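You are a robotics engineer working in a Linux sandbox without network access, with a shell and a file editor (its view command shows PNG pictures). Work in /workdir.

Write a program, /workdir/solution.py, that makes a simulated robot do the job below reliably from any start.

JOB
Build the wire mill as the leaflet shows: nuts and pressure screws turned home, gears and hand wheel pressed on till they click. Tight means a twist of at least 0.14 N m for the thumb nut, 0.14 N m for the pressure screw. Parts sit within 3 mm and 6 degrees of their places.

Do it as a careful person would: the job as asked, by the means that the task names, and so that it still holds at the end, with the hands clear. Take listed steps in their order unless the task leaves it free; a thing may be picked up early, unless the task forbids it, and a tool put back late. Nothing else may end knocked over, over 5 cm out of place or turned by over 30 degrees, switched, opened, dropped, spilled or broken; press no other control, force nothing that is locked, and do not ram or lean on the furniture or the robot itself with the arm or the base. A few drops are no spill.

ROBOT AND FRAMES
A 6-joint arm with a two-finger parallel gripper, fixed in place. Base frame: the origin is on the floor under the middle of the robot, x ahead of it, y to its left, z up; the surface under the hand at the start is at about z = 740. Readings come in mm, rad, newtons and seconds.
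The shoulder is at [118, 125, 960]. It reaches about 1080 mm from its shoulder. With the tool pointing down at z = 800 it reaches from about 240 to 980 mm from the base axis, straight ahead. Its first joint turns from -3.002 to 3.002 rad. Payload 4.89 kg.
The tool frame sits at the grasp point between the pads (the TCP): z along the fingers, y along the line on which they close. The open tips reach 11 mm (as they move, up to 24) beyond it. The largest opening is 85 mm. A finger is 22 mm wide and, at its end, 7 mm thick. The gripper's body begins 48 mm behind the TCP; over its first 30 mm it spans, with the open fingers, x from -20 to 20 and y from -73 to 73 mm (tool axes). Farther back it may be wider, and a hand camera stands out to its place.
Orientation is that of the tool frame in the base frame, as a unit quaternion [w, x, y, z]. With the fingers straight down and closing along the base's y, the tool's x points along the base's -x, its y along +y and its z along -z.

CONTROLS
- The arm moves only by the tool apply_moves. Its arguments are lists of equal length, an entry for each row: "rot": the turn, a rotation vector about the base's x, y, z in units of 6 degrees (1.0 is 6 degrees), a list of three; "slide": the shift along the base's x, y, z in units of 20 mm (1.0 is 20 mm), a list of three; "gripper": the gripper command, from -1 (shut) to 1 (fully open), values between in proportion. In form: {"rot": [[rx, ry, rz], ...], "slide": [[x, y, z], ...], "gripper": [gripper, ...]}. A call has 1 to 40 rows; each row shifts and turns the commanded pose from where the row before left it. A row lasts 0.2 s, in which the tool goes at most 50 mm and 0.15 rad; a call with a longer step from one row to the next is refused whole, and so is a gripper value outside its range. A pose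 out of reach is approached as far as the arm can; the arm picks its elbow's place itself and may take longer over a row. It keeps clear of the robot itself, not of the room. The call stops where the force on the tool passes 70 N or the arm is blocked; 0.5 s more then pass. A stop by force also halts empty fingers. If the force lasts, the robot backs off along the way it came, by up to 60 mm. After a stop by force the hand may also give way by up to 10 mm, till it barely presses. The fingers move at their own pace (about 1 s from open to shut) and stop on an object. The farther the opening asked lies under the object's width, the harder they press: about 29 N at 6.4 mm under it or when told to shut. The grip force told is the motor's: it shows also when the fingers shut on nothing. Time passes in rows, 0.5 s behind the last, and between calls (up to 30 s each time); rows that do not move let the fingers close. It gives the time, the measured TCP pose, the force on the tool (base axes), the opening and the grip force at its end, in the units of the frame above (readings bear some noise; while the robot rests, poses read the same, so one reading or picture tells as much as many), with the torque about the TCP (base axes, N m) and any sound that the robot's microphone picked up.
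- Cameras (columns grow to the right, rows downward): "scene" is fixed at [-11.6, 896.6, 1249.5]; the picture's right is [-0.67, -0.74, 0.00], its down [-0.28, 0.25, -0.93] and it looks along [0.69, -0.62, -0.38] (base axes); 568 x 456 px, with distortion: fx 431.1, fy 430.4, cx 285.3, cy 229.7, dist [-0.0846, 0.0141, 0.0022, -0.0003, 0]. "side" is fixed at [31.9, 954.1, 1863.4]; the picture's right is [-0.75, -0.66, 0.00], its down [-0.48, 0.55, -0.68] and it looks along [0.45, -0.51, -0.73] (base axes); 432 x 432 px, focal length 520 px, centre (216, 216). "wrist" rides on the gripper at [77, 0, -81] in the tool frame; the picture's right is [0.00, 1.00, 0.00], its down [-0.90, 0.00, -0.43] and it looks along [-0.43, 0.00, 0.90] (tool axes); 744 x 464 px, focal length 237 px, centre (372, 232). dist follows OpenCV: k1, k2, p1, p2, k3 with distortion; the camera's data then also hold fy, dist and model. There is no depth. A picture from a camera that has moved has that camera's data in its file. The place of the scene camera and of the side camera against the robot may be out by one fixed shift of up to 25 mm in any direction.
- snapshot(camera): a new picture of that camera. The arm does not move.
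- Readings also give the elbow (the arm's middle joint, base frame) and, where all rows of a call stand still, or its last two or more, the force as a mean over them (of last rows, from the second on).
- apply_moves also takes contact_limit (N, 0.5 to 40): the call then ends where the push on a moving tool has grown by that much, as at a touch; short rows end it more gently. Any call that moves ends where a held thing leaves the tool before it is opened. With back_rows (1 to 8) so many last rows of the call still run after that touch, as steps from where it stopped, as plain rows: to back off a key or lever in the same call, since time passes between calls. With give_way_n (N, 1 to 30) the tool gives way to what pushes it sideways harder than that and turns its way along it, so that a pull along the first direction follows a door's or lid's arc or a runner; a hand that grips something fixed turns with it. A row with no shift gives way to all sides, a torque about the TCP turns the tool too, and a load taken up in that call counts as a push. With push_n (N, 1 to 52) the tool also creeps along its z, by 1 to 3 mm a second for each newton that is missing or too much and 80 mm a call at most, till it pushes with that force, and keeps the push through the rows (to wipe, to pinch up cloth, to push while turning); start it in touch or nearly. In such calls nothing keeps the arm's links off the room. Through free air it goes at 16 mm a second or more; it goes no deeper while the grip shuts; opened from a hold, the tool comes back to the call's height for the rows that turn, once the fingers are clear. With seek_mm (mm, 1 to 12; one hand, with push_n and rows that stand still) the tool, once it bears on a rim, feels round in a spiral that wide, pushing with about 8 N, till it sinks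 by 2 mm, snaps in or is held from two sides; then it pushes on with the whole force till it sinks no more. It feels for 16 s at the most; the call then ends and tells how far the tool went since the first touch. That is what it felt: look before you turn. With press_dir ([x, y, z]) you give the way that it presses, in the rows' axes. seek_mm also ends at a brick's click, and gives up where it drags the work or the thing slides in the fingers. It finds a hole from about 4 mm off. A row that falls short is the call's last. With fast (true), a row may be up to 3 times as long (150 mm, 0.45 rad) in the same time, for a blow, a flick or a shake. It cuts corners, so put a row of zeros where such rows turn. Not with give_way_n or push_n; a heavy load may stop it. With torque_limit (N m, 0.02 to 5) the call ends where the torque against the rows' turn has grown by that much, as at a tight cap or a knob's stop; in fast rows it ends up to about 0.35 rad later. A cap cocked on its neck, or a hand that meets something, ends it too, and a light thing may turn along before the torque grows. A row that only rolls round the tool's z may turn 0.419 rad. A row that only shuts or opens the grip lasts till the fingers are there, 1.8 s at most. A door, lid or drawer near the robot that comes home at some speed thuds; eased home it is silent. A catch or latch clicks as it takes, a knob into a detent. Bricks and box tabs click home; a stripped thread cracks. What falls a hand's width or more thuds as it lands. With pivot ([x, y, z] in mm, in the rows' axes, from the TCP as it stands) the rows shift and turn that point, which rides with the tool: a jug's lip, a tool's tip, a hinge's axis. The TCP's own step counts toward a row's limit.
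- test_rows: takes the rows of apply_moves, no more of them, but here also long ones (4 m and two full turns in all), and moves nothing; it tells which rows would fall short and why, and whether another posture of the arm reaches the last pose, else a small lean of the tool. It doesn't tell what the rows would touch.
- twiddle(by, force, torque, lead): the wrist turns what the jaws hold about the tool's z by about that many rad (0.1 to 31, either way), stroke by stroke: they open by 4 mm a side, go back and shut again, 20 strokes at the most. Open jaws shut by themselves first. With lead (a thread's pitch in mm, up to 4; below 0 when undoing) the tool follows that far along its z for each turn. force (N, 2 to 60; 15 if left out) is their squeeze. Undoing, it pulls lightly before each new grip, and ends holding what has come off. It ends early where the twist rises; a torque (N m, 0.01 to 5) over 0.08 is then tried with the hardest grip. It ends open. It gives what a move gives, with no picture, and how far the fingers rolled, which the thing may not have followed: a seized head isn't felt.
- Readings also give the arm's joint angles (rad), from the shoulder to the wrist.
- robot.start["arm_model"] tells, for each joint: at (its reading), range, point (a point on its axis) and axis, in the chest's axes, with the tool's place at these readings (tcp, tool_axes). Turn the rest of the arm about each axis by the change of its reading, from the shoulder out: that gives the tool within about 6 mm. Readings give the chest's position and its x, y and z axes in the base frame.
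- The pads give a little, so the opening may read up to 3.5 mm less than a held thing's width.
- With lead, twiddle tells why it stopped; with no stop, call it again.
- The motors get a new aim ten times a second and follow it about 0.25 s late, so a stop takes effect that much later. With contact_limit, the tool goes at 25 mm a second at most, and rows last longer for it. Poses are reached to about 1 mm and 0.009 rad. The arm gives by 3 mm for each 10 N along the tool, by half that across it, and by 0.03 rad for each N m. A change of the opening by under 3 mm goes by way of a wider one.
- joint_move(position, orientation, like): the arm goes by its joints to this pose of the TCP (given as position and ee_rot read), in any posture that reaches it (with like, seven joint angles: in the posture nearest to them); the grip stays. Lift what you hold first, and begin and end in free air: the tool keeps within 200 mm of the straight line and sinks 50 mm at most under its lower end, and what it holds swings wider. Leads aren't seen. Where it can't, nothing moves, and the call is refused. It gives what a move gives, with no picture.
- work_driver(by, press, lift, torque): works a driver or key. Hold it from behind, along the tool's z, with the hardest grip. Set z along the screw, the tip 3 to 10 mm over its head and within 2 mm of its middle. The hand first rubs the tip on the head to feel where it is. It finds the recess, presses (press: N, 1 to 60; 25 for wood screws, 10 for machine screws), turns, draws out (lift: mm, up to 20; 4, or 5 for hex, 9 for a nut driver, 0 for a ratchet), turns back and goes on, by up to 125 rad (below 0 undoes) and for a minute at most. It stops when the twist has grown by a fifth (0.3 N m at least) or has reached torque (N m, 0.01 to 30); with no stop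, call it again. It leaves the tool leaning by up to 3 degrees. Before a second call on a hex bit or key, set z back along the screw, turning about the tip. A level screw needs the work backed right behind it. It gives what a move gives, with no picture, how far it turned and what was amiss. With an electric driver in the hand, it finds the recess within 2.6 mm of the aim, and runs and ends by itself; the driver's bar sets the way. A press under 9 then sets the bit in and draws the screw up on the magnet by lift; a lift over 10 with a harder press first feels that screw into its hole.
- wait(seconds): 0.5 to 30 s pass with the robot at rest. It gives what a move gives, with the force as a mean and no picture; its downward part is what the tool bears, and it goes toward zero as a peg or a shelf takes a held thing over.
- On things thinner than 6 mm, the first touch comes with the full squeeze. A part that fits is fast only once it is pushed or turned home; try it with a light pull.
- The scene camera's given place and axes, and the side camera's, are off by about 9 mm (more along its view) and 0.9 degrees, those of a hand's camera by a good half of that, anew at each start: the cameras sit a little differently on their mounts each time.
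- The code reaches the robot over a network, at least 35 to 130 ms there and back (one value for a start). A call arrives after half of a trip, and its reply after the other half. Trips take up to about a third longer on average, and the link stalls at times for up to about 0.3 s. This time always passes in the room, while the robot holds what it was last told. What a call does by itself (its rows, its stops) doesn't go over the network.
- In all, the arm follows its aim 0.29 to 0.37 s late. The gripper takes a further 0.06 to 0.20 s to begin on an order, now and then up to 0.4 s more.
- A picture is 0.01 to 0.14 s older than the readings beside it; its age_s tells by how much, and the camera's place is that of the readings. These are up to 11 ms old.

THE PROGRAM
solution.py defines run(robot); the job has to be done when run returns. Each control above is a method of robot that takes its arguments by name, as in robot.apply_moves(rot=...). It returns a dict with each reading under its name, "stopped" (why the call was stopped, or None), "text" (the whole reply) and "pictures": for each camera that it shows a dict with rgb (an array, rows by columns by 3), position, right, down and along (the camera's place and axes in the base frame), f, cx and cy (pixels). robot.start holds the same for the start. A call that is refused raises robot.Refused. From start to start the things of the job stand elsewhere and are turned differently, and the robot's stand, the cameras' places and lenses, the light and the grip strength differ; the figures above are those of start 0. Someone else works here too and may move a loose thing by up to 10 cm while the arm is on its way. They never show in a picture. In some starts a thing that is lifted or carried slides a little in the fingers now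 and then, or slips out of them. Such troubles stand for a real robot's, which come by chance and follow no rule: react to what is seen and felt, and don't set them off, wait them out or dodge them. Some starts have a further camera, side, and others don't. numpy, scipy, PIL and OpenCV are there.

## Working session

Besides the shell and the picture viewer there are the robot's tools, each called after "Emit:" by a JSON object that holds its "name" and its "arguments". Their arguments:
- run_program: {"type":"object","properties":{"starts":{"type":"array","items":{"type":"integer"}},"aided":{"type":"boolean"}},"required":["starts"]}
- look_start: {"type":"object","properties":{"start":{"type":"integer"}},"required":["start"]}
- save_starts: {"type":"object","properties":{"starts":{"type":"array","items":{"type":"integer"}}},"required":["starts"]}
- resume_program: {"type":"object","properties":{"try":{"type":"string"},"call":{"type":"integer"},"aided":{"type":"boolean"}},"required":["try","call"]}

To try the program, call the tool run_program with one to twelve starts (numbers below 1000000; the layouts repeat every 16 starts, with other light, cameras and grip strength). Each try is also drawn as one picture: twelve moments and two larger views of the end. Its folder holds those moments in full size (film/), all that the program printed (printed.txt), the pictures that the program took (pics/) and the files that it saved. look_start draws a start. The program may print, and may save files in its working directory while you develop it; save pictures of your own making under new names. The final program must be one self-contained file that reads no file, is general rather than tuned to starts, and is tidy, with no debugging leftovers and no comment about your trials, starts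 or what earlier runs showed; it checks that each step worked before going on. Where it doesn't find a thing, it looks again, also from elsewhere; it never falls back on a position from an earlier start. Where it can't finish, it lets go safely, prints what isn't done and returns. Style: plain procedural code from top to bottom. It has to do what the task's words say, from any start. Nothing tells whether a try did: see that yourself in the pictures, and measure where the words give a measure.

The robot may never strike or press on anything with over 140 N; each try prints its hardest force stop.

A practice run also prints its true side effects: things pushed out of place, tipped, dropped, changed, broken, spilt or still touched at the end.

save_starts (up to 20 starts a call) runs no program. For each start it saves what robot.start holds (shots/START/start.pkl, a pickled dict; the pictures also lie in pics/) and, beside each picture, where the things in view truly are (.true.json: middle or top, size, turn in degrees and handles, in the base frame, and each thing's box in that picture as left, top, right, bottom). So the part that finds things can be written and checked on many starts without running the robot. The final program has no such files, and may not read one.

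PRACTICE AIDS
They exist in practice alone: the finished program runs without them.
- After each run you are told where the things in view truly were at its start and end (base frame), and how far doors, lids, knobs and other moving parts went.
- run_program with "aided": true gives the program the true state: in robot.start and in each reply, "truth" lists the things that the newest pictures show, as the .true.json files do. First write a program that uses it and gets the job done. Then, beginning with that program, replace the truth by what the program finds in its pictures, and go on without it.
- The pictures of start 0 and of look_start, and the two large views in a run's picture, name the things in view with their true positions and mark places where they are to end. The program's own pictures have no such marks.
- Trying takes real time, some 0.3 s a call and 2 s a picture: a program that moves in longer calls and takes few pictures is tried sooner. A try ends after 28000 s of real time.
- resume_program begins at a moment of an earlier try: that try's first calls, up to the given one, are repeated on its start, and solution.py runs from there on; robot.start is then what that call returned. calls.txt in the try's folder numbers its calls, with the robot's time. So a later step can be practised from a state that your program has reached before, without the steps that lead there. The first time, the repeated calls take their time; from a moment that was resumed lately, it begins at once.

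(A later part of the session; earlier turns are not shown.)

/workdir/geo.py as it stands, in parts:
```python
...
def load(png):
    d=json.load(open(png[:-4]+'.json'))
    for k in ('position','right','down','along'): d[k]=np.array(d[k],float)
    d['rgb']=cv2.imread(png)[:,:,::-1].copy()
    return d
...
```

```bash
cd /workdir; cat src/b_shapes.py src/c_sight.py
```

```text
# ---------------------------------------------------------------- shapes
# A shape is a set of convex solids, with points along its sharp edges and along the axes of its round sides.

TABLE = -12.0
BOARD = np.array([(-195, -380, TABLE), (105, 360, 0)])
BENCH = np.array([(-243, -700, TABLE), (420, 690, TABLE)])


def shape(step=2.5):
    return Bag(step=step, solids=[], outer=[], edges=[], sides=[], teeth=None)


def samples(s, length):
    n = max(1, round(length / s.step))
    return [((i + 0.5) / n, length / n) for i in range(n)]


def line(s, a, b):
    a, way = np.array(a, float), np.subtract(b, a)
    s.edges += [[*(a + u * way), *unit(way), size] for u, size in samples(s, np.linalg.norm(way))]


def arc(s, r, z, at=np.eye(4), start=0, end=360, share=1.0):
    for u, size in samples(s, r * np.radians(end - start)):
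        out = turn(Z, start + u * (end - start))
        s.edges.append([*apply(at, r * out[:, 0] + z * Z), *at[:3, :3] @ out[:, 1], size * share])


def corners(low, high):
    return np.array(list(product(*zip(low, high))), float)


def box(s, low, high, edges=True):
    c = corners(low, high)
    s.solids.append(c)
    for a, b in combinations(c, 2):
        if edges and np.count_nonzero(a - b) == 1:
            line(s, a, b)


def rod(s, r, z0, z1, at=np.eye(4), rims=None):
    ring = np.array([r * turn(Z, a)[:, 0] for a in range(0, 360, 20)])
    s.solids.append(apply(at, np.vstack([ring + z0 * Z, ring + z1 * Z])))
    for z in (z0, z1) if rims is None else rims:
        arc(s, r, z, at)
    s.sides += [[*apply(at, (z0 + u * (z1 - z0)) * Z), *at[:3, 2], side * r, size]
                for u, size in samples(s, z1 - z0) for side in (1, -1)]


def toothed(s, count, root, tip, z0, z1):
    """A gear wheel. Its teeth are kept as runs of points over three teeth each, on both faces and on the rim."""
    rod(s, tip, z0, z1, rims=())
    s.outer.append(s.solids[-1].copy())
    s.solids[-1][:, :2] *= (root + 0.6) / tip
    for r, z in product((root, tip), (z0, z1)):
        arc(s, r, z, share=0.35)
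    a = np.add.outer(np.arange(count), np.arange(12) / 4) * 2 * np.pi / count
    s.teeth = np.vstack([np.dstack([r * np.cos(a), r * np.sin(a), np.full(a.shape, z)])
                         for r, z in (((root + tip) / 2, z0), ((root + tip) / 2, z1), (tip - 0.7, (z0 + z1) / 2))])


def planes_of(solids):
    """The faces of convex solids as an array of plane equations, 20 for each solid."""
    return np.array([np.resize(np.unique(ConvexHull(c).equations.round(5), axis=0), (20, 4)) for c in solids])


def surface(solids, step):
    points = []
    for c in solids:
        for a, b, d in c[ConvexHull(c).simplices]:
            n = int(max(np.linalg.norm([b - a, d - a, d - b], axis=1)) / step * 1.5) + 1
            i, j = np.triu_indices(n + 1)
            points.append(a + np.outer(i / n, b - a) + np.outer((n - j) / n, d - a))
    points = np.vstack(points)
    return points[np.unique((points / step).round(), axis=0, return_index=True)[1]]


def finish(s, **more):
    s.edges, s.sides = np.reshape(s.edges, (-1, 7)), np.reshape(s.sides, (-1, 8))
    solids = s.solids + s.outer
    s.planes, s.bulk = planes_of(s.solids), planes_of(solids)
    s.core, s.skin = [surface(some, max(2.5, s.step * 0.6) if s.step < 10 else 40) for some in (s.solids, solids)]
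    s.hull = np.vstack(s.solids)[ConvexHull(np.vstack(s.solids)).vertices]
    s.radius = np.linalg.norm(s.hull, axis=1).max()
    s.sketches, s.probes = {}, s.skin[np.linspace(0, len(s.skin) - 1, 32).astype(int)] * 0.9
    vars(s).update(more)
    return s


def block_shape(height, notches):
    """A slider with an H-shaped plan; notches holds 1 for a half bore on top and -1 for one below."""
    s, h, r = shape(), height / 2, 7.4
    half_bore = pose(R=turn(Y, 90))
    for sx, sy in product((1, -1), (1, -1)):
        plan = np.array([(0, 12.4), (8.5, 12.4), (8.5, 16.8), (11.3, 16.8)]) * (sx, sy)
        box(s, (*plan[1], -h), (*plan[3], h), edges=False)
        for p in plan[1:]:
            line(s, (*p, -h), (*p, h))
        for side in (1, -1):
            path = [*plan, (11.3 * sx, r * sy * (side in notches))] + [(0, r * sy)] * (side in notches)
            for a, b in zip(path, path[1:]):
                line(s, (*a, side * h), (*b, side * h))
    for side, x in product(notches, (11.3, -11.3)):
        arc(s, r, x, shifted(half_bore, side * (h + 0.4) * Z), 93 - 90 * side - 180, 87 - 90 * side)
    cuts = [(-12.4, 0), (-r, 0), (-5.2, 4.9), (0, 7), (5.2, 4.9), (r, 0), (12.4, 0)]
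    for pair in zip(cuts, cuts[1:]):
        s.solids.append(np.array([(x, y, side * (h - depth * (side in notches)))
                                  for x in (11.3, -11.3) for y, depth in pair for side in (1, -1)]))
    return s


def frame_shape():
    s = shape(5)
    box(s, (-53.5, -64, 0), (53.5, 64, 11))
    box(s, (-26, -34, 11), (26, 34, 28))
    for sy in (1, -1):
        box(s, (-13, 34 * sy, 11), (13, 50 * sy, 33.5), edges=False)
        for y in (34, 50):
            line(s, (-13, y * sy, 33.5), (13, y * sy, 33.5))
        for sx in (1, -1):
            box(s, (13 * sx, 34 * sy, 11), (29 * sx, 50 * sy, 110.4))
            r, top = (3, 136) if sx == sy else (2.5, 117.5)
            rod(s, r, 110.4, top, pose((21 * sx, 42 * sy, 0)), rims=[top])
    return s


def board_shape():
    s = shape(12)
    box(s, BOARD[0], BOARD[1], edges=False)
    mat = [(-192, -377, 0), (102, -377, 0), (102, 357, 0), (-192, 357, 0)]
    for a, b in zip(mat, mat[1:] + mat):
        line(s, a, b)
    return s


def holder_shape(dx, dy, height):
    s = shape(5)
    box(s, (-dx, -dy, 0), (dx, dy, height))
    return s


def leaflet_shape():
    """The leaflet on its stand, with the origin in the middle of its lower edge."""
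    s, top = shape(10), turn(Y, -60) @ (303 * X)
    s.solids.append(np.array([p + y * Y for p in (0 * X, 4 * X, top, top + 4 * X) for y in (-214, 214)]))
    box(s, (2, -214, 0), (190, 214, 2), edges=False)
    return s


def pad_edges():
    """Edge rows of the wide open finger pads, in the tool frame."""
    s = shape(2)
    for side in (1, -1):
        line(s, (-7, 42.5 * side, 10.45), (7, 42.5 * side, 10.45))
        for x, y in ((-10.3, 42.5), (10.8, 44.35), (10.8, 49.55)):
            line(s, (x, y * side, -22), (x, y * side, 5))
    return np.array(s.edges)


def nut_shape():
    s = shape(2)
    rod(s, 11, -2.6, 6.9)
    rod(s, 7.3, -6.9, -2.6)
    for z in (-6.9, 6.9):
        arc(s, 3.1, z)
    return s


def plate_shape():
    s = shape(4)
    box(s, (-28.9, -53.7, -10), (28.9, 53.7, -0.4))
    rod(s, 8, -0.4, 21.5)
    rod(s, 4.8, 21.5, 39)
    for x, y, z in product((-21, 0, 21), (-42, 42), (-10, -0.4)):
        arc(s, 3.3 if x else 4.36, z, pose((x, y, 0)))
    return s


def roll_shape(steps):
    """A roll with its gear end along z; steps gives the radius and the end of each seat."""
    s, z = shape(3.5), 54.5
    rod(s, 16, -29, 29)
    rod(s, 7, -54.5, -29)
    rod(s, 7, 29, z)
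    for r, end in steps:
        rod(s, r, z, end)
        z = end
    return s


def gear_shape():
    s = shape()
    toothed(s, 18, 15, 17.9, -7, 7)
    for z in (-7, 7):
        arc(s, 5.7, z)
    return s


def wheel_shape():
    s = shape(4)
    rod(s, 35.7, -3.3, 2.7)
    rod(s, 11.1, -6.2, 9.6)
    rod(s, 3.7, 2.7, 22, pose((30.2, 0, 0)), rims=())
    rod(s, 5.2, 22, 36.4, pose((30.2, 0, 0)), rims=[36.4])
    for z in (-6.2, 9.6):
        arc(s, 4.2, z)
    return s


def screw_shape():
    s = shape(3)
    toothed(s, 34, 25, 27.4, -5, 4.8)
    rod(s, 8.9, 4.8, 6.4, rims=[6.4])
    rod(s, 4, -40.2, -5)
    return s


def pinion_shape():
    s = shape()
    toothed(s, 20, 14.4, 16.8, -18, -9)
    rod(s, 8.5, -9, 19.5)
    rod(s, 4, -28, 28, pose((0, 0, 12.8), turn(Y, 90)))
    arc(s, 5, -18)
    return s


# ---------------------------------------------------------------- the hand

def tip_reach(gap):
    """How far the fingertips stand out beyond the TCP."""
    return np.sqrt(57.1 ** 2 - (gap / 2 - 5) ** 2) - 32.7


def hand_boxes(gap, closed=None):
    """Boxes round the hand as (low, high) corners in the tool frame, taking in the way from gap to closed."""
    closed = gap if closed is None else closed
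    inner, h, t = closed / 2, gap / 2, tip_reach(closed)
    finger = [((-11, inner, t - 38), (11, h + 7.3, t)), ((-7.5, inner + 7, t - 38), (7.5, h + 13.7, t - 6.3)),
              ((-14, inner, t - 60), (14, h + 15, t - 38)), ((-14, inner, t - 60), (14, h + 32, t - 43)),
              ((-17, max(inner, 6), -62), (17, min(75, h + 46), t - 58)), ((-19.5, 6, -92), (19.5, 75, -62))]
    other = [((a[0], -b[1], a[2]), (b[0], -a[1], b[2])) for a, b in finger]
    return np.array(other + finger + [((-15, -42, -101), (15, 42, -48)), ((-38, -40, -200), (38, 40, -101)),
                                      ((-54, -18, -118), (-31, 18, -82)), ((37, -16, -125), (97, 16, -82))])


def carried(planes, T):
    """Plane equations taken along by a pose."""
    normals = planes[..., :3] @ T[:3, :3].T
    return np.concatenate([normals, planes[..., 3:] - (normals @ T[:3, 3])[..., None]], axis=-1)


# ---------------------------------------------------------------- pictures and edges

def view_of(picture):
    """A picture of the wrist camera with what is needed to measure in it."""
    axes = Rotation.from_matrix(np.transpose([picture[k] for k in ("right", "down", "along")])).as_matrix()
    rgb = np.asarray(picture["rgb"], np.uint8)
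    tones = cv2.GaussianBlur(np.sqrt(rgb.astype(np.float32) + 8) * 2000, (0, 0), 0.6).astype(np.uint16)
    return Bag(rig=pose(picture["position"], axes), tool=S.mill @ S.tool, rgb=rgb, tones=tones, f=picture["f"],
               centre=np.array([picture["cx"], picture["cy"]]) - 0.5, size=np.array(rgb.shape[1::-1]),
               fingers=[corners(*b) for b in hand_boxes(S.gap)[:-3]])


def snapshot():
    return view_of(S.robot.snapshot(camera="wrist")["pictures"]["wrist"])


def camera(view):
    return inv(S.mill) @ view.rig @ S.mount


def project(view, points):
    """Pixels and depths of points."""
    c = apply(inv(camera(view)), points)
    depth = np.maximum(c[..., 2], 1.0)
    return c[..., :2] / depth[..., None] * view.f + view.centre, depth


def hidden(planes, points, eye, skin=0.15):
    """Which points have one of the solids between them and the eye."""
    flat = planes.reshape(-1, 4).T.astype(np.float32)
    a = (np.float32(points) @ flat[:3] + flat[3] + np.float32(skin)).reshape(len(points), *planes.shape[:2])
    b = (np.float32(eye - points) @ flat[:3] + np.float32(1e-6)).reshape(a.shape)
    t = -a / np.where(b == 0, np.float32(1e-9), b)
    return (np.where(b < 0, t, 0).max(2) < np.where(b >= 0, t, 1).min(2)).any(1)


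def outline(s, eye):
    """The edge points of a shape that an eye sees, in the shape's frame: places, directions and lengths."""
    centre, axis, r = s.sides[:, :3], s.sides[:, 3:6], s.sides[:, 6:7]
    out = eye - centre - axis * np.sum((eye - centre) * axis, axis=1, keepdims=True)
    k = abs(r) / (np.linalg.norm(out, axis=1, keepdims=True) + 1e-9)
    limb = centre + abs(r) * k * unit(out) + r * np.sqrt(abs(1 - k * k)) * np.cross(axis, unit(out))
    rows = np.vstack([s.edges, np.hstack([limb, axis, s.sides[:, 7:]])[k[:, 0] < 1]])
    return rows[~hidden(s.planes, rows[:, :3], eye)]


def screens(view, centre, radius, but):
    """The solids of the hand and of other things that may hide something round a centre."""
    if not hasattr(view, "planes"):
        view.planes = planes_of(view.fingers)
    eye = camera(view)[:3, 3]
    planes = [carried(view.planes, inv(S.mill) @ view.tool)]
    for thing in S.things:
        if thing is not but and thing.pose is not None:
            p = thing.pose[:3, 3]
            along = np.clip((p - eye) @ unit(centre - eye), 0, np.linalg.norm(centre - eye))
            if np.linalg.norm(eye + along * unit(centre - eye) - p) < radius + thing.shape.radius:
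                planes.append(carried(thing.shape.planes, thing.pose))
    return np.vstack(planes)


def seen_edges(s, T, view, but):
    """The rows of outline that show in a view when the shape stands at T."""
    eye = camera(view)[:3, 3]
    rows = outline(s, apply(inv(T), eye))
    uv, depth = project(view, apply(T, rows[:, :3]))
    rows = rows[(depth > 30) & (uv > 4).all(1) & (uv < view.size - 5).all(1)]
    return rows[~hidden(screens(view, T[:3, 3], s.radius, but), apply(T, rows[:, :3]), eye, 0.6)]


def find_edges(view, uv, normal, span):
    """Look across each predicted edge for the real one: its offset in pixels, its contrast and how well it runs."""
    steps = np.arange(-span - 1, span + 1.01, 0.5)
    along = normal[:, ::-1] * (1, -1)
    grid = uv[:, None, None] + steps[:, None, None] * normal[:, None, None] + [[-1], [0], [1]] * along[:, None, None]
    strip = cv2.remap(view.tones, np.float32(grid).reshape(len(uv), -1, 2), None, cv2.INTER_CUBIC,
                      borderMode=cv2.BORDER_REPLICATE).reshape(len(uv), -1, 3, 3).astype(np.float32) / 100
    mean = (strip[:, :, 0] + strip[:, :, 1] + strip[:, :, 2]) / 3
    slope = np.linalg.norm(mean[:, 2:] - mean[:, :-2], axis=2)
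    peaks = slope[:, 1:-1] * ((slope[:, 1:-1] >= slope[:, :-2]) & (slope[:, 1:-1] > slope[:, 2:]))
    i, n = (np.sqrt(peaks) * np.exp(-(steps[2:-2] / span) ** 2)).argmax(1), np.arange(len(uv))
    a, b, c = slope[n, i], slope[n, i + 1], slope[n, i + 2]
    offset = steps[i + 2] + 0.5 * np.clip(0.5 * (a - c) / np.minimum(a - 2 * b + c, -1e-6), -1, 1)
    across = np.linalg.norm(strip[n, i + 2, 2] - strip[n, i + 2, 0], axis=1) / 2
    return offset, peaks[n, i], b * b / (b * b + 4 * across * across + 1e-6)


def measure(view, rows, T, span):
    """Compare edge rows of a shape at T with a view."""
    points = apply(T, rows[:, :3])
    uv, depth = project(view, points)
    run = (project(view, points + 0.1 * rows[:, 3:6] @ T[:3, :3].T)[0] - uv) * 10
    normal = unit(run[:, ::-1] * (-1, 1))
    offset, contrast, straight = find_edges(view, uv, normal, span)
    R = camera(view)[:3, :3]
    pull = np.c_[normal * view.f, -np.sum(normal * (uv - view.centre), axis=1)] / depth[:, None] @ R.T
    return Bag(points=points, uv=uv, pull=pull, offset=offset, contrast=contrast, straight=straight,
               pixels=np.linalg.norm(run, axis=1) * rows[:, 6])


def nudge(T, step):
    return pose(T[:3, 3] + step[:3], Rotation.from_rotvec(step[3:]).as_matrix() @ T[:3, :3])


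def best_step(J, measured, span, gone):
    """The robust least squares step onto measured edges, held back by the way that is gone already."""
    offset, step = np.concatenate([m.offset for m in measured]), np.zeros(len(gone))
    weight = np.concatenate([np.minimum(m.pixels, 5) * m.straight / (1 + 100 / (m.contrast ** 2 + 1e-6))
                             for m in measured])
    for k in (0.6, 0.4, 0.3, 0.2, 0.2):
        JW = J.T * (weight / (1 + ((offset - J @ step) / (k * span)) ** 2))
        step = np.linalg.solve(JW @ J + np.eye(len(gone)), JW @ offset - gone)
    return step


def fit(s, T, views, spans=(4, 3, 2, 1.5), slack=(5, 5, 5, 15, 15, 15), axes=np.eye(3), but=None):
    """Move a shape onto its edges in the views. slack: how far it may be from T, in mm and degrees along axes."""
    basis, gone = block_diag(axes, axes) * np.r_[slack[:3], np.radians(slack[3:])], np.zeros(6)
    for i, span in enumerate(spans):
        if i % 3 == 0:
            seen = [(view, rows) for view in views for rows in [seen_edges(s, T, view, but)] if len(rows) > 3]
        if not seen:
            break
        measured = [measure(view, rows, T, span) for view, rows in seen]
        J = np.vstack([np.hstack([m.pull, np.cross(m.points - T[:3, 3], m.pull)]) for m in measured])
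        step = best_step(J @ basis, measured, span, gone)
        T, gone = nudge(T, basis @ step), gone + step
    return T


def beat(s, T, view, but):
    """How many pixels of a gear's teeth should show in a view, and how many of them show the beat of teeth."""
    eye, runs = camera(view)[:3, 3], apply(T, s.teeth)
    uv, depth = project(view, runs)
    pitch = np.linalg.norm(uv[:, 8] - uv[:, 4], axis=1)
    seen = ((depth > 30) & (uv > 2).all(2) & (uv < view.size - 3).all(2)).all(1) & (pitch > 2.5)
    seen &= ~hidden(np.vstack([screens(view, T[:3, 3], s.radius, but), carried(s.planes, T)]), runs[:, 6], eye)
    tones = cv2.remap(view.tones, np.float32(uv), None, cv2.INTER_CUBIC) / 100
    tones -= tones.mean(1, keepdims=True)
    share = (abs(1j ** np.arange(12) @ tones) ** 2).sum(1) / 6 / ((tones ** 2).sum((1, 2)) + 100)
    return 0.75 * pitch @ seen, 0.75 * (pitch * ramp(share, 0.1, 0.45)) @ seen


def agreement(s, T, views, but=None):
    """How many pixels of a shape's edges should show in the views, and how many of them do."""
    due = found = 0.0
    for view in views:
        rows = seen_edges(s, T, view, but)
        if len(rows):
            m = measure(view, rows, T, 2)
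            due += m.pixels.sum()
            found += m.pixels @ (m.straight * m.contrast ** 2 / (m.contrast ** 2 + 25) / (1 + (m.offset / 0.9) ** 4))
    return due, found


def evidence(s, T, views, but=None):
    """The same for edges and teeth together."""
    teeth = [beat(s, T, view, but) for view in views if s.teeth is not None]
    return np.sum([agreement(s, T, views, but), *teeth], axis=0)


def shares(s, poses, views, but=None):
    """The share of a shape's edges that shows at each of some rival poses; what is hidden counts against a pose."""
    due, found = np.transpose([agreement(s, T, views, but) for T in poses])
    return (found + 0.3 * (due.max() - due)) / (due.max() + 40) * (found > 0.1 * due.max())


# ---------------------------------------------------------------- searching for a shape

SPIRAL = np.array([turn(Z, 137.508 * i) @ turn(Y, np.degrees(np.arccos(1 - (i + 0.5) / 60))) @ Z for i in range(120)])


def sketch(s, k):
    """64 evenly spread edge rows of a shape, as seen from the k-th direction of SPIRAL."""
    if k not in s.sketches:
        rows = outline(s, SPIRAL[k] * max(220, 2 * s.radius))
        total = np.cumsum(rows[:, 6])
        s.sketches[k] = np.c_[rows[np.searchsorted(total, (np.arange(64) + 0.5) / 64 * total[-1]), :6],
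                              np.full(64, total[-1] / 64)]
    return s.sketches[k]


def edge_maps(view, middle, half, cell):
    """How much each cell round a pixel looks like an edge, for 8 directions of its normal."""
    size = int(2 * half * cell) + 1
    crop = cv2.warpAffine(view.tones, np.c_[np.eye(2), half * cell - middle], (size, size),
                          borderMode=cv2.BORDER_REPLICATE).astype(np.float32) / 100
    gx, gy = cv2.Sobel(crop, -1, 1, 0) / 8, cv2.Sobel(crop, -1, 0, 1) / 8
    xx, xy, yy = [cv2.GaussianBlur(g.sum(2), (0, 0), 0.6) for g in (gx * gx, gx * gy, gy * gy)]
    maps, disc = [], np.ones((int(cell / 1.5) * 2 + 1,) * 2, np.uint8)
    for a in np.arange(8) * np.pi / 8:
        c, s = float(np.cos(a)), float(np.sin(a))
        across = c * c * xx + 2 * c * s * xy + s * s * yy
        edge = cv2.GaussianBlur(cv2.dilate(across / (across + 6 * (xx + yy - across) + 40), disc), (0, 0), 0.5 * cell)
        edge = cv2.warpAffine(edge, np.c_[np.eye(2) / cell, [0, 0]], (2 * half + 1,) * 2)
        maps.append(edge - 0.5 * cv2.GaussianBlur(edge, (0, 0), 3) - 0.15)
    return np.array(maps)


def stuff_map(s, view, middle, half, cell):
    """How much each cell round a pixel stands out from the mat or the table in the colour of a shape."""
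    stuff = np.float32(view.bare * (view.stuff @ s.likeness - 0.65))
    return cv2.warpAffine(stuff, np.c_[np.eye(2) * 2 / cell, half - (middle - 0.5) / cell], (2 * half + 1,) * 2)


def search(s, views, poses, shifts, keep=5):
    """Try every pose with every shift in the views; returns the best few that differ from each other."""
    poses, scores = np.array(poses), np.zeros((len(poses), len(shifts)), np.float32)
    R, middle = poses[:, :3, :3], poses[:, :3, 3].mean(0)
    for view in views:
        towards = np.einsum("hij,hi->hj", R, camera(view)[:3, 3] - poses[:, :3, 3])
        rows = np.array([sketch(s, k) for k in (towards @ SPIRAL.T).argmax(1)])
        points = np.hstack([rows[..., :3], np.tile(s.probes, (len(R), 1, 1))]) @ R.transpose(0, 2, 1)
        points += poses[:, None, :3, 3]
        uv, (centre, depth) = project(view, points)[0], project(view, middle)
        run = (project(view, points[:, :64] + 0.1 * rows[..., 3:6] @ R.transpose(0, 2, 1))[0] - uv[:, :64]) * 10
        cell = np.clip(s.radius / 16 * view.f / depth, 1, 4)
        cells, moves = (uv - centre) / cell, (project(view, middle + shifts)[0] - centre) / cell
        moves = np.clip(moves, -40, 40).round().astype(int)
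        cells = np.clip(cells, -70, 70).round().astype(int)
        half = abs(cells).max() + abs(moves).max() + 1
        n = 2 * half + 1
        inner = stuff_map(s, view, centre, half, cell) if hasattr(view, "stuff") else np.zeros((n, n), np.float32)
        maps = np.append(edge_maps(view, centre, half, cell), inner)
        bins = (np.arctan2(run[..., 0], -run[..., 1]) * 8 / np.pi).round().astype(int) % 8
        bins = np.pad(bins, ((0, 0), (0, 32)), constant_values=8)
        index = ((bins * n + cells[..., 1] + half) * n + cells[..., 0] + half).astype(np.int32)
        moves, back = np.unique((moves @ (1, n)).astype(np.int32), return_inverse=True)
        weight = np.pad(np.linalg.norm(run, axis=2) * rows[..., 6], ((0, 0), (0, 32)), "mean")
        weight = np.float32(weight * ((uv > 0) & (uv < view.size)).all(2))
        for h in range(len(poses)):
            scores[h] += (weight[h] @ maps.take(index[h, :, None] + moves))[back]
    best = []
    for h in np.argsort(-scores.max(1)):
        T = shifted(poses[h], shifts[scores[h].argmax()])
        if all(mismatch(s, T, other) > 0.25 * s.radius for other in best):
            best.append(T)
        if len(best) == keep:
            break
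    return best


def grid(reach, step, heights=(0,)):
    steps = np.arange(-round(reach / step), round(reach / step) + 1) * step
    return np.array([(x, y, z) for x in steps for y in steps for z in heights if np.hypot(x, y) <= reach + step / 2])


def twin(s, T, near):
    """Of the poses that look the same as T, the one that is turned least from near."""
    if s.round:
        options = [swing(near[:3, 2], T[:3, :3] @ F[:, 2]) @ near[:3, :3] for F in s.twins]
    else:
        options = [T[:3, :3] @ F for F in s.twins]
    return pose(T[:3, 3], max(options, key=lambda R: np.sum(R * near[:3, :3])))


def mismatch(s, A, B):
    """The farthest that a corner of a shape moves between two poses."""
    return np.linalg.norm(apply(twin(s, A, B), s.hull) - apply(B, s.hull), axis=1).max()
```

```bash
cd /workdir; awk '/STEP 5 /,/STEP 8 /' runs/018_start43/log.txt | cut -c1-230
```

```text
 285.6 #149 p35 STEP 5 plain roll
   cpu 72 real 616
 285.6 #149 p35 plan plain roll True 32 47 0.99 0.00 0.00 0.00 <[-75.0,275.0,19.6] z[0.0,-1.0,0.0] x[1.0,0.0,0.0]>
 289.1 #151 p36 confirm plain roll 0.61 [0.53] 2.35 0.90 0.10 False <[-75.0,274.9,19.6] z[-0.0,-1.0,0.0] x[1.0,-0.0,-0.0]>
      err [-0.29,-0.11,-0.63] tilt 90
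 289.1 #151 p36 there top plate 1 3.07 0.94 0.61
 295.8 #156 p36 gripped plain roll 32 31.40 [-0.08,0.3,-0.0]
 300.3 #158 p36 DROP plain roll 3 12 <[-47.0,171.8,122.1] z[0.0,-0.0,-1.0] x[0.0,-1.0,0.0]>
 300.3 #158 p36 TROUBLE the plain roll slipped out of the fingers
 310.8 #166 p39 there black block 3 2.49 0.55 0.67
 310.8 #166 p39 there thumb nut 1 2.54 1.00 0.31
 310.8 #166 p39 find plain roll 0.49 0 0.79 <[-59.4,226.6,22.0] z[-0.01,0.97,0.25] x[0.54,-0.2,0.82]>
 310.8 #166 p39 plan plain roll True 32 47 1.17 0.00 14.56 0.00 <[-59.4,226.6,22.0] z[-0.01,0.97,0.25] x[-1.0,-0.01,0.0]>
 318.0 #168 p40 confirm plain roll 0.45 [0.45] 1.81 0.94 0.90 False <[-59.6,225.8,22.0] z[-0.02,0.97,0.25] x[-1.0,-0.02,-0.0]>
      err [-0.0,14.1,2.6] tilt 105
 318.0 #168 p40 there top plate 1 3.13 0.96 0.42
 324.8 #173 p40 gripped plain roll 32 31.30 [-0.52,0.17,0.18]
 332.7 #176 p41 inhand plain roll [0.47,0.27,0.33,0.25,0.43] [0.2,-0.34,0.16,-0.99,0.52,0.06] True <[1.1,-1.4,157.1] z[0.0,-1.0,0.02] x[1.0,0.0,-0.01]>
      err [-0.1,-14.4,-0.0] tilt 90
 338.8 #179 p41 entered False 9.19 [-0.1,0.6,-4.6]
 339.9 #180 p41 deep False 0.39 0.00 [-0.0,-0.1,-4.0]
 342.8 #183 p42 seated plain roll 1 [0.53,0.53] 2.11 0.56 [0.1,-1.3,0.2] 0.51
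      true [0.2,6.8,84.2] tilt 90
 342.8 #183 p42 STEP 6 black block
   cpu 80 real 695
 342.8 #183 p42 plan black block True 22.60 37.60 1.52 7.50 0.00 0.00 <[-6.2,115.1,11.4] z[-0.0,-0.0,1.0] x[0.73,0.68,0.0]>
 347.9 #185 p43 confirm black block 0.58 [0.58,0.53] 2.27 0.45 0.52 False <[-5.8,115.0,11.4] z[-0.0,-0.0,1.0] x[0.74,0.68,0.0]>
      err [-0.0,0.2,0.17] tilt 0
 353.7 #189 p43 gripped black block 22.60 22.90 [0.04,-0.25,-0.52]
 357.2 #191 p43 DROP black block 3 12 <[-3.7,92.1,154.6] z[0.0,-0.0,-1.0] x[0.85,-0.53,0.0]>
 357.2 #191 p43 TROUBLE the black block slipped out of the fingers
 375.0 #203 p48 seated black block 3 [0.33,0.31] 1.21 0.38 [-0.2,-0.0,-1.3] 0.48
      true 
 379.3 #205 p49 seated black block 1 [0.29,0.29] 1.30 0.45 [0.04,0.46,-0.48] 1.43
      true 
 379.3 #205 p49 STEP 7 black block
   cpu 84 real 743
 379.3 #205 p49 plan black block True 22.60 37.60 3.22 5.00 29.55 7.50 <[-201.9,94.1,9.0] z[-0.56,-0.0,0.83] x[-0.59,0.7,-0.4]>
 385.0 #207 p50 confirm black block 0.59 [0.59,0.52] 2.49 0.94 0.51 False <[-202.2,93.9,9.0] z[-0.56,-0.0,0.83] x[-0.59,0.7,-0.4]>
      err [-0.49,0.07,-0.26] tilt 35
 385.0 #207 p50 there thumb nut 1 2.65 1.00 0.24
 390.8 #211 p50 gripped black block 22.60 22.90 [0.4,0.02,-0.35]
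 395.4 #214 p51 inhand black block [0.58,0.59,0.41,0.33,0.59] [0.0,-0.1,-0.5,0.1,-1.1,0.5] True <[-0.6,-42.9,150.3] z[-0.02,0.0,1.0] x[-0.01,1.0,-0.0]>
      err [0.19,0.36,0.07] tilt 0
 403.9 #220 p51 entered True 20.78 [0.6,0.7,-0.2]
 405.4 #221 p51 deep False 6.49 5.00 [-1.5,2.2,0.5]
 411.6 #225 p52 seated black block 1 [0.6,0.6] 2.34 0.92 [0.16,-0.18,-0.08] 0.56
      true [0.2,-42.2,95.2] tilt 0
 411.6 #225 p52 STEP 8 top plate
```

```bash
cd /workdir; awk '/STEP 2 /,/STEP 3 /' runs/018_start46/log.txt | cut -c1-230; echo; awk '/STEP 7 /,/STEP 8 /' runs/018_start49/log.txt | cut -c1-230; echo; awk '/STEP 6 /,/STEP 9 /' runs/018_start50/log.txt | cut -c1-230
```

```text
 173.3 #90 p26 STEP 2 grooved roll
   cpu 57 real 381
 173.3 #90 p26 plan grooved roll True 32 47 1.08 0.00 0.00 0.00 <[-145.0,275.0,19.6] z[0.0,-1.0,0.0] x[1.0,0.0,0.0]>
 176.9 #92 p27 confirm grooved roll 0.62 [0.55] 2.40 0.98 0.56 False <[-144.6,274.8,19.6] z[-0.0,-1.0,0.0] x[1.0,-0.0,-0.0]>
      err [-0.6,0.17,-0.37] tilt 90
 176.9 #92 p27 there plain roll 1 2.38 0.58 1.34
 176.9 #92 p27 there top plate 1 3.08 0.90 0.69
 176.9 #92 p27 there thumb nut 1 2.04 0.65 0.53
 183.0 #96 p27 gripped grooved roll 32 31.10 [-0.33,-0.51,-0.06]
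 187.2 #98 p27 DROP grooved roll 6 13 <[-44.8,84.3,172.4] z[-0.0,0.0,-1.0] x[-0.0,-1.0,-0.0]>
 187.2 #98 p27 TROUBLE the grooved roll slipped out of the fingers
 205.0 #110 p32 seated grooved roll 3 [0.24,0.24] 1.04 0.17 [-0.2,0.5,-1.8] 0.38
      true [-33.1,104.8,16.0] tilt 90
 205.0 #110 p32 there red block 3 2.62 1.00 0.93
 205.0 #110 p32 there black block 3 2.63 0.96 1.64
 205.0 #110 p32 there thumb nut 3 0.32 0.33 0.70
 205.0 #110 p32 there thumb nut 3 2.72 0.99 0.76
 205.0 #110 p32 there pressure screw 3 2.81 0.78 0.63
 205.0 #110 p32 find grooved roll 0.41 0 0.83 <[-23.8,119.8,15.9] z[0.58,0.82,-0.0] x[0.11,-0.07,0.99]>
 205.0 #110 p32 find thumb nut 0.54 0 0.69 <[-67.5,149.2,10.9] z[0.96,-0.29,-0.0] x[0.04,0.12,0.99]>
 205.0 #110 p32 find grooved roll 0.13 1.38 0.58 <[-41.9,64.8,15.9] z[-0.08,-1.0,-0.0] x[0.23,-0.02,0.97]>
 205.0 #110 p32 find grooved roll 0.13 1.38 0.44 <[-41.9,64.7,15.8] z[-0.08,-1.0,-0.0] x[0.2,-0.02,0.98]>
 205.0 #110 p32 plan grooved roll True 32 47 1.22 0.00 0.00 0.00 <[-23.8,119.8,15.9] z[0.58,0.82,-0.0] x[-0.82,0.58,0.0]>
 222.2 #112 p33 confirm grooved roll 0.43 [0.43] 1.69 0.78 0.88 False <[-23.1,119.5,15.9] z[0.58,0.82,-0.0] x[-0.82,0.58,0.0]>
      err [20.2,29.2,-0.1] tilt 90
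 222.2 #112 p33 there plain roll 1 2.18 0.71 1.36
 222.2 #112 p33 there thumb nut 1 2.22 1.00 0.38
 228.9 #117 p33 gripped grooved roll 32 31.20 [0.28,-0.07,0.07]
 237.9 #120 p34 inhand grooved roll [0.48,0.32,0.3,0.26,0.44] [-0.03,-0.17,0.1,-0.74,0.17,0.02] True <[-0.5,0.5,157.8] z[-0.0,-1.0,0.01] x[1.0,-0.0,-0.0]>
      err [-0.3,-35.1,0.0] tilt 90
 248.4 #126 p34 entered False 9.66 [-0.7,0.5,-4.7]
 249.6 #127 p34 deep False 0.76 0.00 [-1.3,-0.1,-4.1]
 252.9 #130 p35 seated grooved roll 1 [0.45,0.45] 1.85 0.54 [1.0,0.48,0.05] 0.54
      true [0.8,18.8,51.0] tilt 90
 252.9 #130 p35 STEP 3 red block

 462.4 #235 p53 STEP 7 black block
   cpu 93 real 885
 462.4 #235 p53 plan black block True 22.60 37.60 2.35 2.50 7.50 7.50 <[-60.0,-157.1,11.4] z[-0.0,0.0,1.0] x[0.24,0.97,-0.0]>
 467.6 #237 p54 confirm black block 0.55 [0.55,0.48] 2.12 0.32 1.14 False <[-59.5,-156.3,11.4] z[-0.0,0.0,1.0] x[0.25,0.97,-0.0]>
      err [0.62,0.99,0.18] tilt 0
 467.6 #237 p54 there black gear 1 2.28 1.00 0.75
 467.6 #237 p54 there hand wheel 1 1.74 0.93 0.67
 472.7 #240 p54 gripped black block 22.60 22.60 [-0.62,-0.15,-0.06]
 476.8 #242 p54 DROP black block 6 10 <[-3.1,-42.0,187.9] z[0.13,0.0,-0.99] x[0.99,-0.0,0.13]>
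 476.8 #242 p54 TROUBLE the black block slipped out of the fingers
 493.7 #254 p59 seated black block 3 [0.28,0.28] 1.17 0.41 [-0.39,0.05,-1.01] 0.75
      true [-0.1,41.7,95.2] tilt 0
 497.6 #256 p60 seated black block 1 [0.19,0.19] 0.97 0.36 [-0.2,-1.2,0.3] 1.15
      true [-0.1,41.7,95.2] tilt 0
 513.6 #266 p65 seated black block 3 [0.28,0.28] 1.28 0.40 [-0.33,0.1,-0.93] 0.96
      true [-0.1,41.7,95.2] tilt 0
 513.6 #266 p65 STEP 8 top plate

 343.5 #184 p44 STEP 6 black block
   cpu 79 real 665
 343.5 #184 p44 plan black block True 22.60 37.60 2.07 5.00 7.50 7.50 <[-14.0,-104.1,11.4] z[-0.0,0.0,1.0] x[-0.56,0.83,-0.0]>
 353.1 #186 p45 confirm black block 0.50 [0.5,0.45] 2.04 0.56 0.25 False <[-14.1,-104.0,11.4] z[-0.0,0.0,1.0] x[-0.57,0.82,-0.0]>
      err [-0.09,-0.01,0.49] tilt 0
 359.2 #191 p45 gripped black block 22.60 22.60 [-0.42,0.18,0.34]
 371.1 #194 p45 DROP black block 41 50 <[-4.5,26.2,185.7] z[0.13,0.01,-0.99] x[0.81,-0.57,0.1]>
 371.1 #194 p45 TROUBLE the black block slipped out of the fingers
 388.4 #206 p50 seated black block 3 [0.25,0.21] 1.15 0.65 [-0.56,0.33,-0.96] 1.56
      true [-6.0,24.0,109.9] tilt 9
 392.2 #208 p51 seated black block 1 [0.18,0.18] 0.93 0.41 [-0.18,0.37,-0.29] 1.23
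      true [-6.0,24.0,109.9] tilt 9
 407.9 #218 p56 seated black block 3 [0.24,0.22] 1.11 0.63 [-0.17,0.11,-0.8] 1.35
      true [-6.0,24.0,109.9] tilt 9
 407.9 #218 p56 STEP 7 black block
   cpu 84 real 749
 407.9 #218 p56 plan black block True 22.60 37.60 2.30 2.50 7.50 7.50 <[-216.1,-271.0,-0.6] z[0.0,0.0,1.0] x[-0.81,0.59,-0.0]>
 413.0 #220 p57 confirm black block 0.62 [0.62,0.55] 2.62 0.99 0.51 False <[-215.8,-270.8,-0.6] z[0.0,0.0,1.0] x[-0.81,0.59,-0.0]>
      err [0.33,0.14,0.49] tilt 0
 413.0 #220 p57 there white gear 1 2.56 1.00 0.41
 413.0 #220 p57 there black gear 1 2.20 1.00 0.32
 413.0 #220 p57 there pressure screw 1 2.97 0.92 0.83
 413.0 #220 p57 there pinion 1 2.50 0.68 0.80
 418.9 #224 p57 gripped black block 22.60 22.60 [-0.49,-0.11,0.15]
 423.5 #227 p58 inhand black block [0.62,0.58,0.45,0.62,0.62] [-0.26,-0.07,-0.05,-0.03,-0.58,0.11] True <[0.1,-43.3,152.5] z[-0.01,0.0,1.0] x[-0.0,1.0,-0.0]>
      err [0.16,-0.29,-0.38] tilt 0
 429.1 #231 p58 entered False 21.29 [0.1,-0.1,-0.9]
 430.5 #232 p58 deep False 3.29 2.50 [-3.0,-1.6,-0.1]
 435.9 #236 p59 seated black block 1 [0.65,0.65] 2.50 0.85 [0.09,0.23,-0.29] 0.47
      true [-0.0,-42.0,94.9] tilt 0 [-6.0,24.0,109.9] tilt 9
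 435.9 #236 p59 STEP 8 top plate
   cpu 86 real 790
 435.9 #236 p59 plan top plate True 16 31 1.70 0.00 0.00 0.00 <[62.1,264.9,10.0] z[0.0,-0.0,1.0] x[-0.76,0.65,0.0]>
 442.0 #238 p60 confirm top plate 0.73 [0.73] 2.73 0.85 0.58 False <[62.4,265.3,10.0] z[0.0,-0.0,1.0] x[-0.76,0.65,0.0]>
      err [0.31,0.37,-0.41] tilt 0
 442.0 #238 p60 there thumb nut 1 1.90 0.96 0.52
 448.5 #243 p60 gripped top plate 16 15.80 [0.04,-0.42,0.48]
 452.8 #246 p61 inhand top plate [0.76,0.63,0.39,0.43,0.76] [0.49,-0.26,0.41,-0.08,-0.32,0.33] True <[0.9,0.0,156.2] z[-0.0,0.0,1.0] x[-1.0,-0.0,-0.0]>
      err [-0.1,0.04,-0.19] tilt 0
 459.6 #252 p61 entered False 20.03 [0.3,-0.0,-4.9]
 461.1 #253 p61 deep True 12.53 0.00 [-0.0,-0.4,-5.3]
 468.9 #254 p61 sought 11.41 [0.9,-0.7,2.8]
 470.1 #255 p61 entered True 11.41 [0.5,0.8,-2.4]
 471.2 #256 p61 deep True 11.41 0.00 [0.8,-2.4,-1.2]
 488.5 #257 p61 sought 10.85 [-0.1,-0.9,1.9]
 489.7 #258 p61 entered True 10.95 [0.5,-0.7,-2.1]
 490.9 #259 p61 deep True 10.95 0.00 [-0.5,-0.6,-2.6]
 496.4 #260 p61 sought 10.76 [-1.1,-1.4,2.6]
 497.6 #261 p61 entered True 10.76 [-0.4,0.2,-1.0]
 498.8 #262 p61 deep True 10.66 0.00 [-0.3,-0.2,-2.2]
 503.7 #263 p61 sought 10.75 [-0.3,-0.1,2.8]
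 505.2 #265 p62 inhand top plate [0.59,0.66,0.27,0.37,0.65] [0.0,-0.1,1.0,5.1,3.0,1.0] False <[1.8,-0.7,159.1] z[0.08,-0.09,0.99] x[-1.0,-0.0,0.08]>
      err [0.88,-0.96,0.6] tilt 7
 511.9 #271 p62 entered False 19.97 [-0.7,-1.2,-4.9]
 513.3 #272 p62 deep True 12.48 0.00 [1.0,-1.7,-4.7]
 530.6 #273 p62 sought 11.65 [0.5,-0.1,2.3]
 531.7 #274 p62 entered True 11.75 [-1.1,-3.3,-2.2]
 532.9 #275 p62 deep True 11.75 0.00 [-3.2,-3.3,-1.5]
 537.0 #276 p62 sought 11.56 [-1.2,-1.0,2.4]
 538.2 #277 p62 entered True 11.56 [-0.2,0.5,-2.0]
 539.4 #278 p62 deep True 11.16 0.00 [-0.6,0.7,-2.5]
 544.3 #279 p62 sought 11.46 [0.4,1.1,3.0]
 545.4 #280 p62 entered True 11.46 [-1.6,-1.3,-2.6]
 546.5 #281 p62 deep True 11.46 0.00 [-1.3,0.5,-2.6]
 552.5 #282 p62 sought 11.56 [-1.7,-0.6,2.8]
 554.0 #284 p63 inhand top plate [0.67,0.7,0.32,0.3,0.69] [0.3,0.2,0.5,1.6,0.7,-0.6] True <[0.8,-2.0,159.2] z[0.01,-0.06,1.0] x[-1.0,-0.01,0.0]>
      err [-0.17,0.14,0.71] tilt 5
 558.0 #287 p63 entered False 19.10 [1.7,0.8,-6.0]
 559.4 #288 p63 deep True 13.19 0.00 [-0.6,-0.6,-4.0]
 566.6 #289 p63 sought 12.09 [-0.1,-0.4,2.7]
 567.7 #290 p63 entered True 11.99 [-0.3,-0.3,-2.6]
 568.9 #291 p63 deep True 11.99 0.00 [0.1,0.4,-1.8]
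 574.1 #292 p63 sought 12.58 [0.8,-0.8,2.9]
 575.2 #293 p63 entered True 12.58 [-3.1,-2.6,-0.8]
 576.3 #294 p63 deep True 12.58 0.00 [-2.4,-1.3,-1.5]
 590.3 #295 p63 sought 11.98 [-0.8,-0.7,2.3]
 591.4 #296 p63 entered True 11.99 [-0.1,-0.1,-3.4]
 592.6 #297 p63 deep True 11.99 0.00 [0.8,1.4,-2.8]
 597.6 #298 p63 sought 11.77 [0.3,-0.1,2.9]
 599.1 #299 p63 TROUBLE the top plate does not go into its place
 603.6 #301 p63 TROUBLE the arm did not get through: out of reach
 607.2 #303 p63 TROUBLE the arm did not get through: out of reach
 610.0 #305 p63 TROUBLE the arm did not get through: out of reach
 610.0 #305 p63 FAILED the arm did not get through: out of reach
 610.0 #305 p63 CRASH Traceback (most recent call last): |   File "solution.py", line 2054, in run |     carry_out(step) |     ~~~~~~~~~^^^^^^ |   File "solution.py", line 2105, in carry_out |     try: _carry(step) |          ~~~~
 620.6 #310 p63 END cpu 92 real 1267
```

```bash
cd /workdir; grep -E '^#(299|30[0-9]|310) ' runs/018_start50/replies.txt | cut -c1-420; echo; awk '/STEP 10 /,/STEP 11 /' runs/018_start51/log.txt | grep -vE ' there | find ' | cut -c1-200 | head -50
```

```text
#299 599.1 apply_moves 4  p[-0.9,1.5,181.2] F[-0.2,0.1,-4.2] T[0.02,-0.01,0.01] gap 15.8 21.5 
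#300 602.0 apply_moves 12  p[56.8,241.2,100.0] F[0.2,0.7,-5.3] T[0.01,-0.03,-0.01] gap 15.8 21.5 out of reach, approached as far as the arm can: row 10 (row 10: joint 3 at its end (1 is at the shoulder); short by 28.0 mm and 0.07 rad)
#301 603.6 apply_moves 4  p[38.6,169.5,158.8] F[0.1,0.3,-4.8] T[0.01,0.02,-0.01] gap 15.8 22.1 
#302 605.2 apply_moves 6  p[58.6,242.7,88.2] F[-0.0,-1.3,-4.6] T[-0.01,-0.02,-0.01] gap 15.8 21.3 out of reach, approached as far as the arm can: row 4 (row 4: joint 3 at its end (1 is at the shoulder); short by 24.0 mm and 0.07 rad)
#303 607.2 apply_moves 2  p[45.8,195.3,134.1] F[-0.1,-0.2,-5.4] T[0.02,0.01,-0.02] gap 15.8 22.0 
#304 608.7 apply_moves 5  p[54.5,245.4,89.2] F[0.5,0.3,-5.6] T[-0.01,-0.02,0.03] gap 15.8 21.8 out of reach, approached as far as the arm can: row 3 (row 3: joint 3 at its end (1 is at the shoulder); short by 23.0 mm and 0.07 rad)
#305 610.0 apply_moves 2  p[42.1,193.9,134.2] F[-0.5,0.1,-4.2] T[-0.0,-0.03,-0.03] gap 15.8 22.1 
#306 612.2 apply_moves 5  p[57.3,242.7,87.7] F[0.9,-0.0,-5.3] T[0.02,0.02,0.02] gap 15.8 21.9 out of reach, approached as far as the arm can: row 3 (row 3: joint 3 at its end (1 is at the shoulder); short by 25.0 mm and 0.07 rad)
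#307 613.3 apply_moves 2  p[43.7,195.6,133.2] F[-0.3,-0.3,-4.7] T[-0.01,0.02,-0.01] gap 15.8 22.0 
#308 618.1 apply_moves 30 {'contact_limit': 4} p[42.0,195.2,45.4] F[-0.1,-0.4,-3.4] T[-0.03,-0.07,0.01] gap 15.8 22.0 stopped in row 21: the force on the tool changed by as much as was asked; the commanded pose now lies on the row's line, as far along as the tool got
#309 619.5 apply_moves 1  p[41.3,194.7,45.6] F[-0.5,-0.6,-0.4] T[0.03,0.03,0.01] gap 30.5 0.1 mean force: [-0.17, -0.06, -1.2]
#310 620.6 apply_moves 2  p[40.4,197.2,105.3] F[0.6,-0.3,-1.1] T[-0.0,-0.02,0.01] gap 30.5 0.1 

 557.4 #295 p54 STEP 10 thumb nut
   cpu 86 real 1013
 557.4 #295 p54 plan thumb nut True 22 37 1.22 0.00 0.00 0.00 <[-217.1,49.3,-5.1] z[0.0,-0.0,1.0] x[-0.98,0.18,0.0]>
 561.6 #297 p55 confirm thumb nut 0.59 [0.58,0.44] 2.76 0.98 0.71 False <[-216.9,48.7,-5.1] z[0.0,-0.0,1.0] x[-0.98,0.18,0.0]>
      err [0.2,-0.45,-0.17] tilt 0
 567.4 #301 p55 gripped thumb nut 22 21.80 [0.43,-0.3,0.48]
 571.6 #303 p55 DROP thumb nut 6 11 <[-40.9,-32.9,196.4] z[-0.0,-0.0,-1.0] x[1.0,-0.02,-0.0]>
 571.6 #303 p55 TROUBLE the thumb nut slipped out of the fingers
 589.1 #315 p60 seated thumb nut 3 [0.13,0.13] 0.50 0.06 [-0.97,-0.28,0.22] 0.27
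      true [-40.1,-26.0,19.1] tilt 180 [20.9,42.0,128.1] tilt 0
 642.0 #351 p78 plan thumb nut False 22 29 3.98 0.58 13.07 15.00 <[-40.0,-25.8,18.3] z[-0.03,0.02,-1.0] x[0.82,-0.57,-0.04]>
 648.5 #353 p79 confirm thumb nut 0.00 [0.14,0.0] 0.33 1.00 0.00 False <[-40.0,-25.8,18.3] z[-0.03,0.02,-1.0] x[0.82,-0.57,-0.04]>
      err [0.07,0.17,-0.79] tilt 180
 710.6 #395 p100 plan thumb nut False 22 29 4.26 0.00 13.51 53.65 <[-39.9,-25.8,18.8] z[-0.03,0.02,-1.0] x[0.6,-0.8,-0.04]>
 720.9 #397 p101 confirm thumb nut 0.68 [0.71,0.49] 2.62 1.00 0.36 True <[-39.7,-25.5,18.8] z[-0.03,0.02,-1.0] x[0.59,-0.8,-0.04]>
      err [0.42,0.45,-0.29] tilt 180
 724.2 #399 p101 bumped 5.80 [-0.6,-0.4,0.2]
 786.2 #442 p122 plan thumb nut False 22 29 8.72 0.00 13.30 7.00 <[-40.0,-25.8,18.3] z[-0.03,0.02,-1.0] x[0.77,-0.64,-0.03]>
 801.0 #445 p123 confirm thumb nut 0.00 [0.17,0.0] 0.33 1.00 0.00 True <[-40.0,-25.8,18.3] z[-0.03,0.02,-1.0] x[0.77,-0.64,-0.03]>
      err [0.12,0.18,-0.77] tilt 180
 935.7 #535 p168 TROUBLE no thumb nut is to be seen
1137.7 #669 p234 TROUBLE no thumb nut is to be seen
1342.9 #803 p300 TROUBLE no thumb nut is to be seen
1342.9 #803 p300 FAILED no thumb nut is to be seen
1342.9 #803 p300 STEP 11 white gear
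```

```bash
cd /workdir; cat > tmp/t50.py <<'E'
import pickle,glob,sys,numpy as np,re
def inv(T):
    U=np.eye(4);U[:3,:3]=T[:3,:3].T;U[:3,3]=-T[:3,:3].T@T[:3,3];return U
for run in sys.argv[1:]:
  for d in sorted(glob.glob(f'/workdir/runs/{run}*')):
    last=None;out=[]
    for n in range(1,500):
        try: s=pickle.load(open(f'{d}/st/p{n}.pkl','rb'))
        except Exception: continue
        for t in s['truth'] or []:
            if 'frame' in t['name'] or t['name']=='mill':
                v=np.r_[t['centre'][:2],t['yaw']]
                if last is None or abs(v-last).max()>0.45: out.append(f'p{n} {v}'); last=v
    print(d[14:],' | '.join(out)[:300])
E
python tmp/t50.py 016 017 018; python - <<'E'
import pickle
s=pickle.load(open('/workdir/runs/018_start51/st/p30.pkl','rb'))
print([t['name'] for t in s['truth']])
E
```

```text
016_start16 
016_start17 
016_start18 
016_start19 
016_start20 
016_start21 
016_start22 
016_start24 
016_start25 
016_start26 
016_start30 
016_start31 
017_start23 
017_start27 
017_start28 
017_start29 
017_start32 
017_start33 
017_start34 
017_start35 
017_start36 
017_start37 
017_start38 
017_start39 
018_start40 
018_start41 
018_start42 
018_start43 
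018_start44 
018_start45 
018_start46 
018_start47 
018_start48 
018_start49 
018_start50 
018_start51 
['bronze bearing', 'bronze bearing', 'red spring block', 'red spring block', 'black pressure block', 'black pressure block', 'grooved roll', 'plain roll', 'top plate', 'brass pinion', 'black steel gear', 'white nylon gear', 'hand wheel', 'thumb nut', 'pressure screw', 'thumb nut']
```

```bash
cd /workdir; cat > tmp/t50.py <<'E'
import pickle,glob,sys,numpy as np,re
np.set_printoptions(precision=1,suppress=True)
def inv(T):
    U=np.eye(4);U[:3,:3]=T[:3,:3].T;U[:3,3]=-T[:3,:3].T@T[:3,3];return U
for run in sys.argv[1:]:
  for d in sorted(glob.glob(f'/workdir/runs/{run}*')):
    last=None;out=[]
    for n in range(25,500):
        try: s=pickle.load(open(f'{d}/st/p{n}.pkl','rb'))
        except Exception: continue
        I=inv(s['mill'])
        P=sorted([I[:3,:3]@t['centre']+I[:3,3] for t in s['truth'] or [] if t['name'] in('bronze bearing',)],key=lambda p:p[1])
        if len(P)==2 and all(abs(p[2]-42)<2 for p in P):
            c=(P[0]+P[1])/2; dd=P[1]-P[0]; v=np.r_[c[:2],np.degrees(np.arctan2(-dd[0],dd[1]))]
            if last is None or abs(v-last).max()>0.7: out.append(f'p{n} {v}'); last=v
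    print(d[14:],' | '.join(out)[:300])
E
python tmp/t50.py 016 017 018
```

```text
016_start16 p34 [ 0.2 -0.3 -0.1]
016_start17 p26 [ 0.2  0.1 -0. ]
016_start18 p25 [ 0.4 -0.1 -0. ] | p49 [-0.6 -0.1 -0. ]
016_start19 p25 [ 0.4 -0.1 -0. ]
016_start20 p25 [-0.5  0.1  0. ]
016_start21 p25 [ 0.   0.1 -0. ] | p64 [-1.   0.1 -0. ]
016_start22 p25 [ 0.2  0.1 -0. ]
016_start24 p25 [-0.8 -0.1 -0. ] | p90 [ 0.2  0.4 -0. ]
016_start25 p25 [-0.7  0.2 -0.5]
016_start26 p25 [ 0.1 -0.3 -0. ]
016_start30 p25 [ 0.  -0.4  0. ]
016_start31 p25 [0.  0.1 0. ]
017_start23 p25 [-0.1  0.1 -0.5]
017_start27 p25 [ 0.2  0.1 -0. ] | p53 [-0.8  0.1 -0. ] | p60 [ 0.2  0.1 -0. ]
017_start28 p27 [-0.9  0.6 -0.5]
017_start29 p25 [ 0.6  0.  -0.1]
017_start32 p25 [ 0.2 -0.  -0. ] | p62 [-0.8 -0.  -0. ]
017_start33 p25 [ 0.2  0.1 -0. ]
017_start34 p25 [ 0.6 -0.2 -0. ] | p49 [-0.4 -0.2 -0. ] | p58 [ 0.6  0.3 -0. ]
017_start35 p25 [-0.1  0.  -0. ] | p70 [ 0.9  0.5 -0. ]
017_start36 p28 [ 0.1  0.3 -0. ] | p61 [-0.9 -0.2 -0. ]
017_start37 p25 [-0.2 -0.1  0. ]
017_start38 p25 [-0.  -0.6 -0. ]
017_start39 p29 [-0.8 -0.  -0. ] | p53 [-0.1 -0.  -0. ]
018_start40 p25 [ 0.3 -0.  -0. ]
018_start41 p25 [-0.2 -0.5  0. ] | p70 [0.1 0.5 0.5]
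018_start42 p25 [-0.  0. -0.] | p74 [-1.5  2.   2. ]
018_start43 p25 [ 0.2  0.3 -0. ] | p58 [-0.8  0.3 -0. ]
018_start44 p25 [ 0.1 -0.2 -0.5] | p100 [-0.9 -0.6 -0. ]
018_start45 p25 [-0.2 -0.3  0. ] | p88 [-1.2 -0.3  0. ]
018_start46 p26 [ 0.3 -0.2 -0.7] | p166 [ 1.3  0.3 -0.7]
018_start47 p27 [-0.5  0.  -0. ] | p42 [ 0.5  0.5 -0. ] | p67 [-0.5  0.5 -0. ]
018_start48 p28 [-0.1 -0.3 -0. ]
018_start49 p30 [-0.1 -0.3  0. ] | p79 [-0.1  0.7  0. ]
018_start50 p26 [ 0. -0. -0.]
018_start51 p25 [-0.1 -0.  -0. ] | p315 [-7.1  5.   4.1]
```

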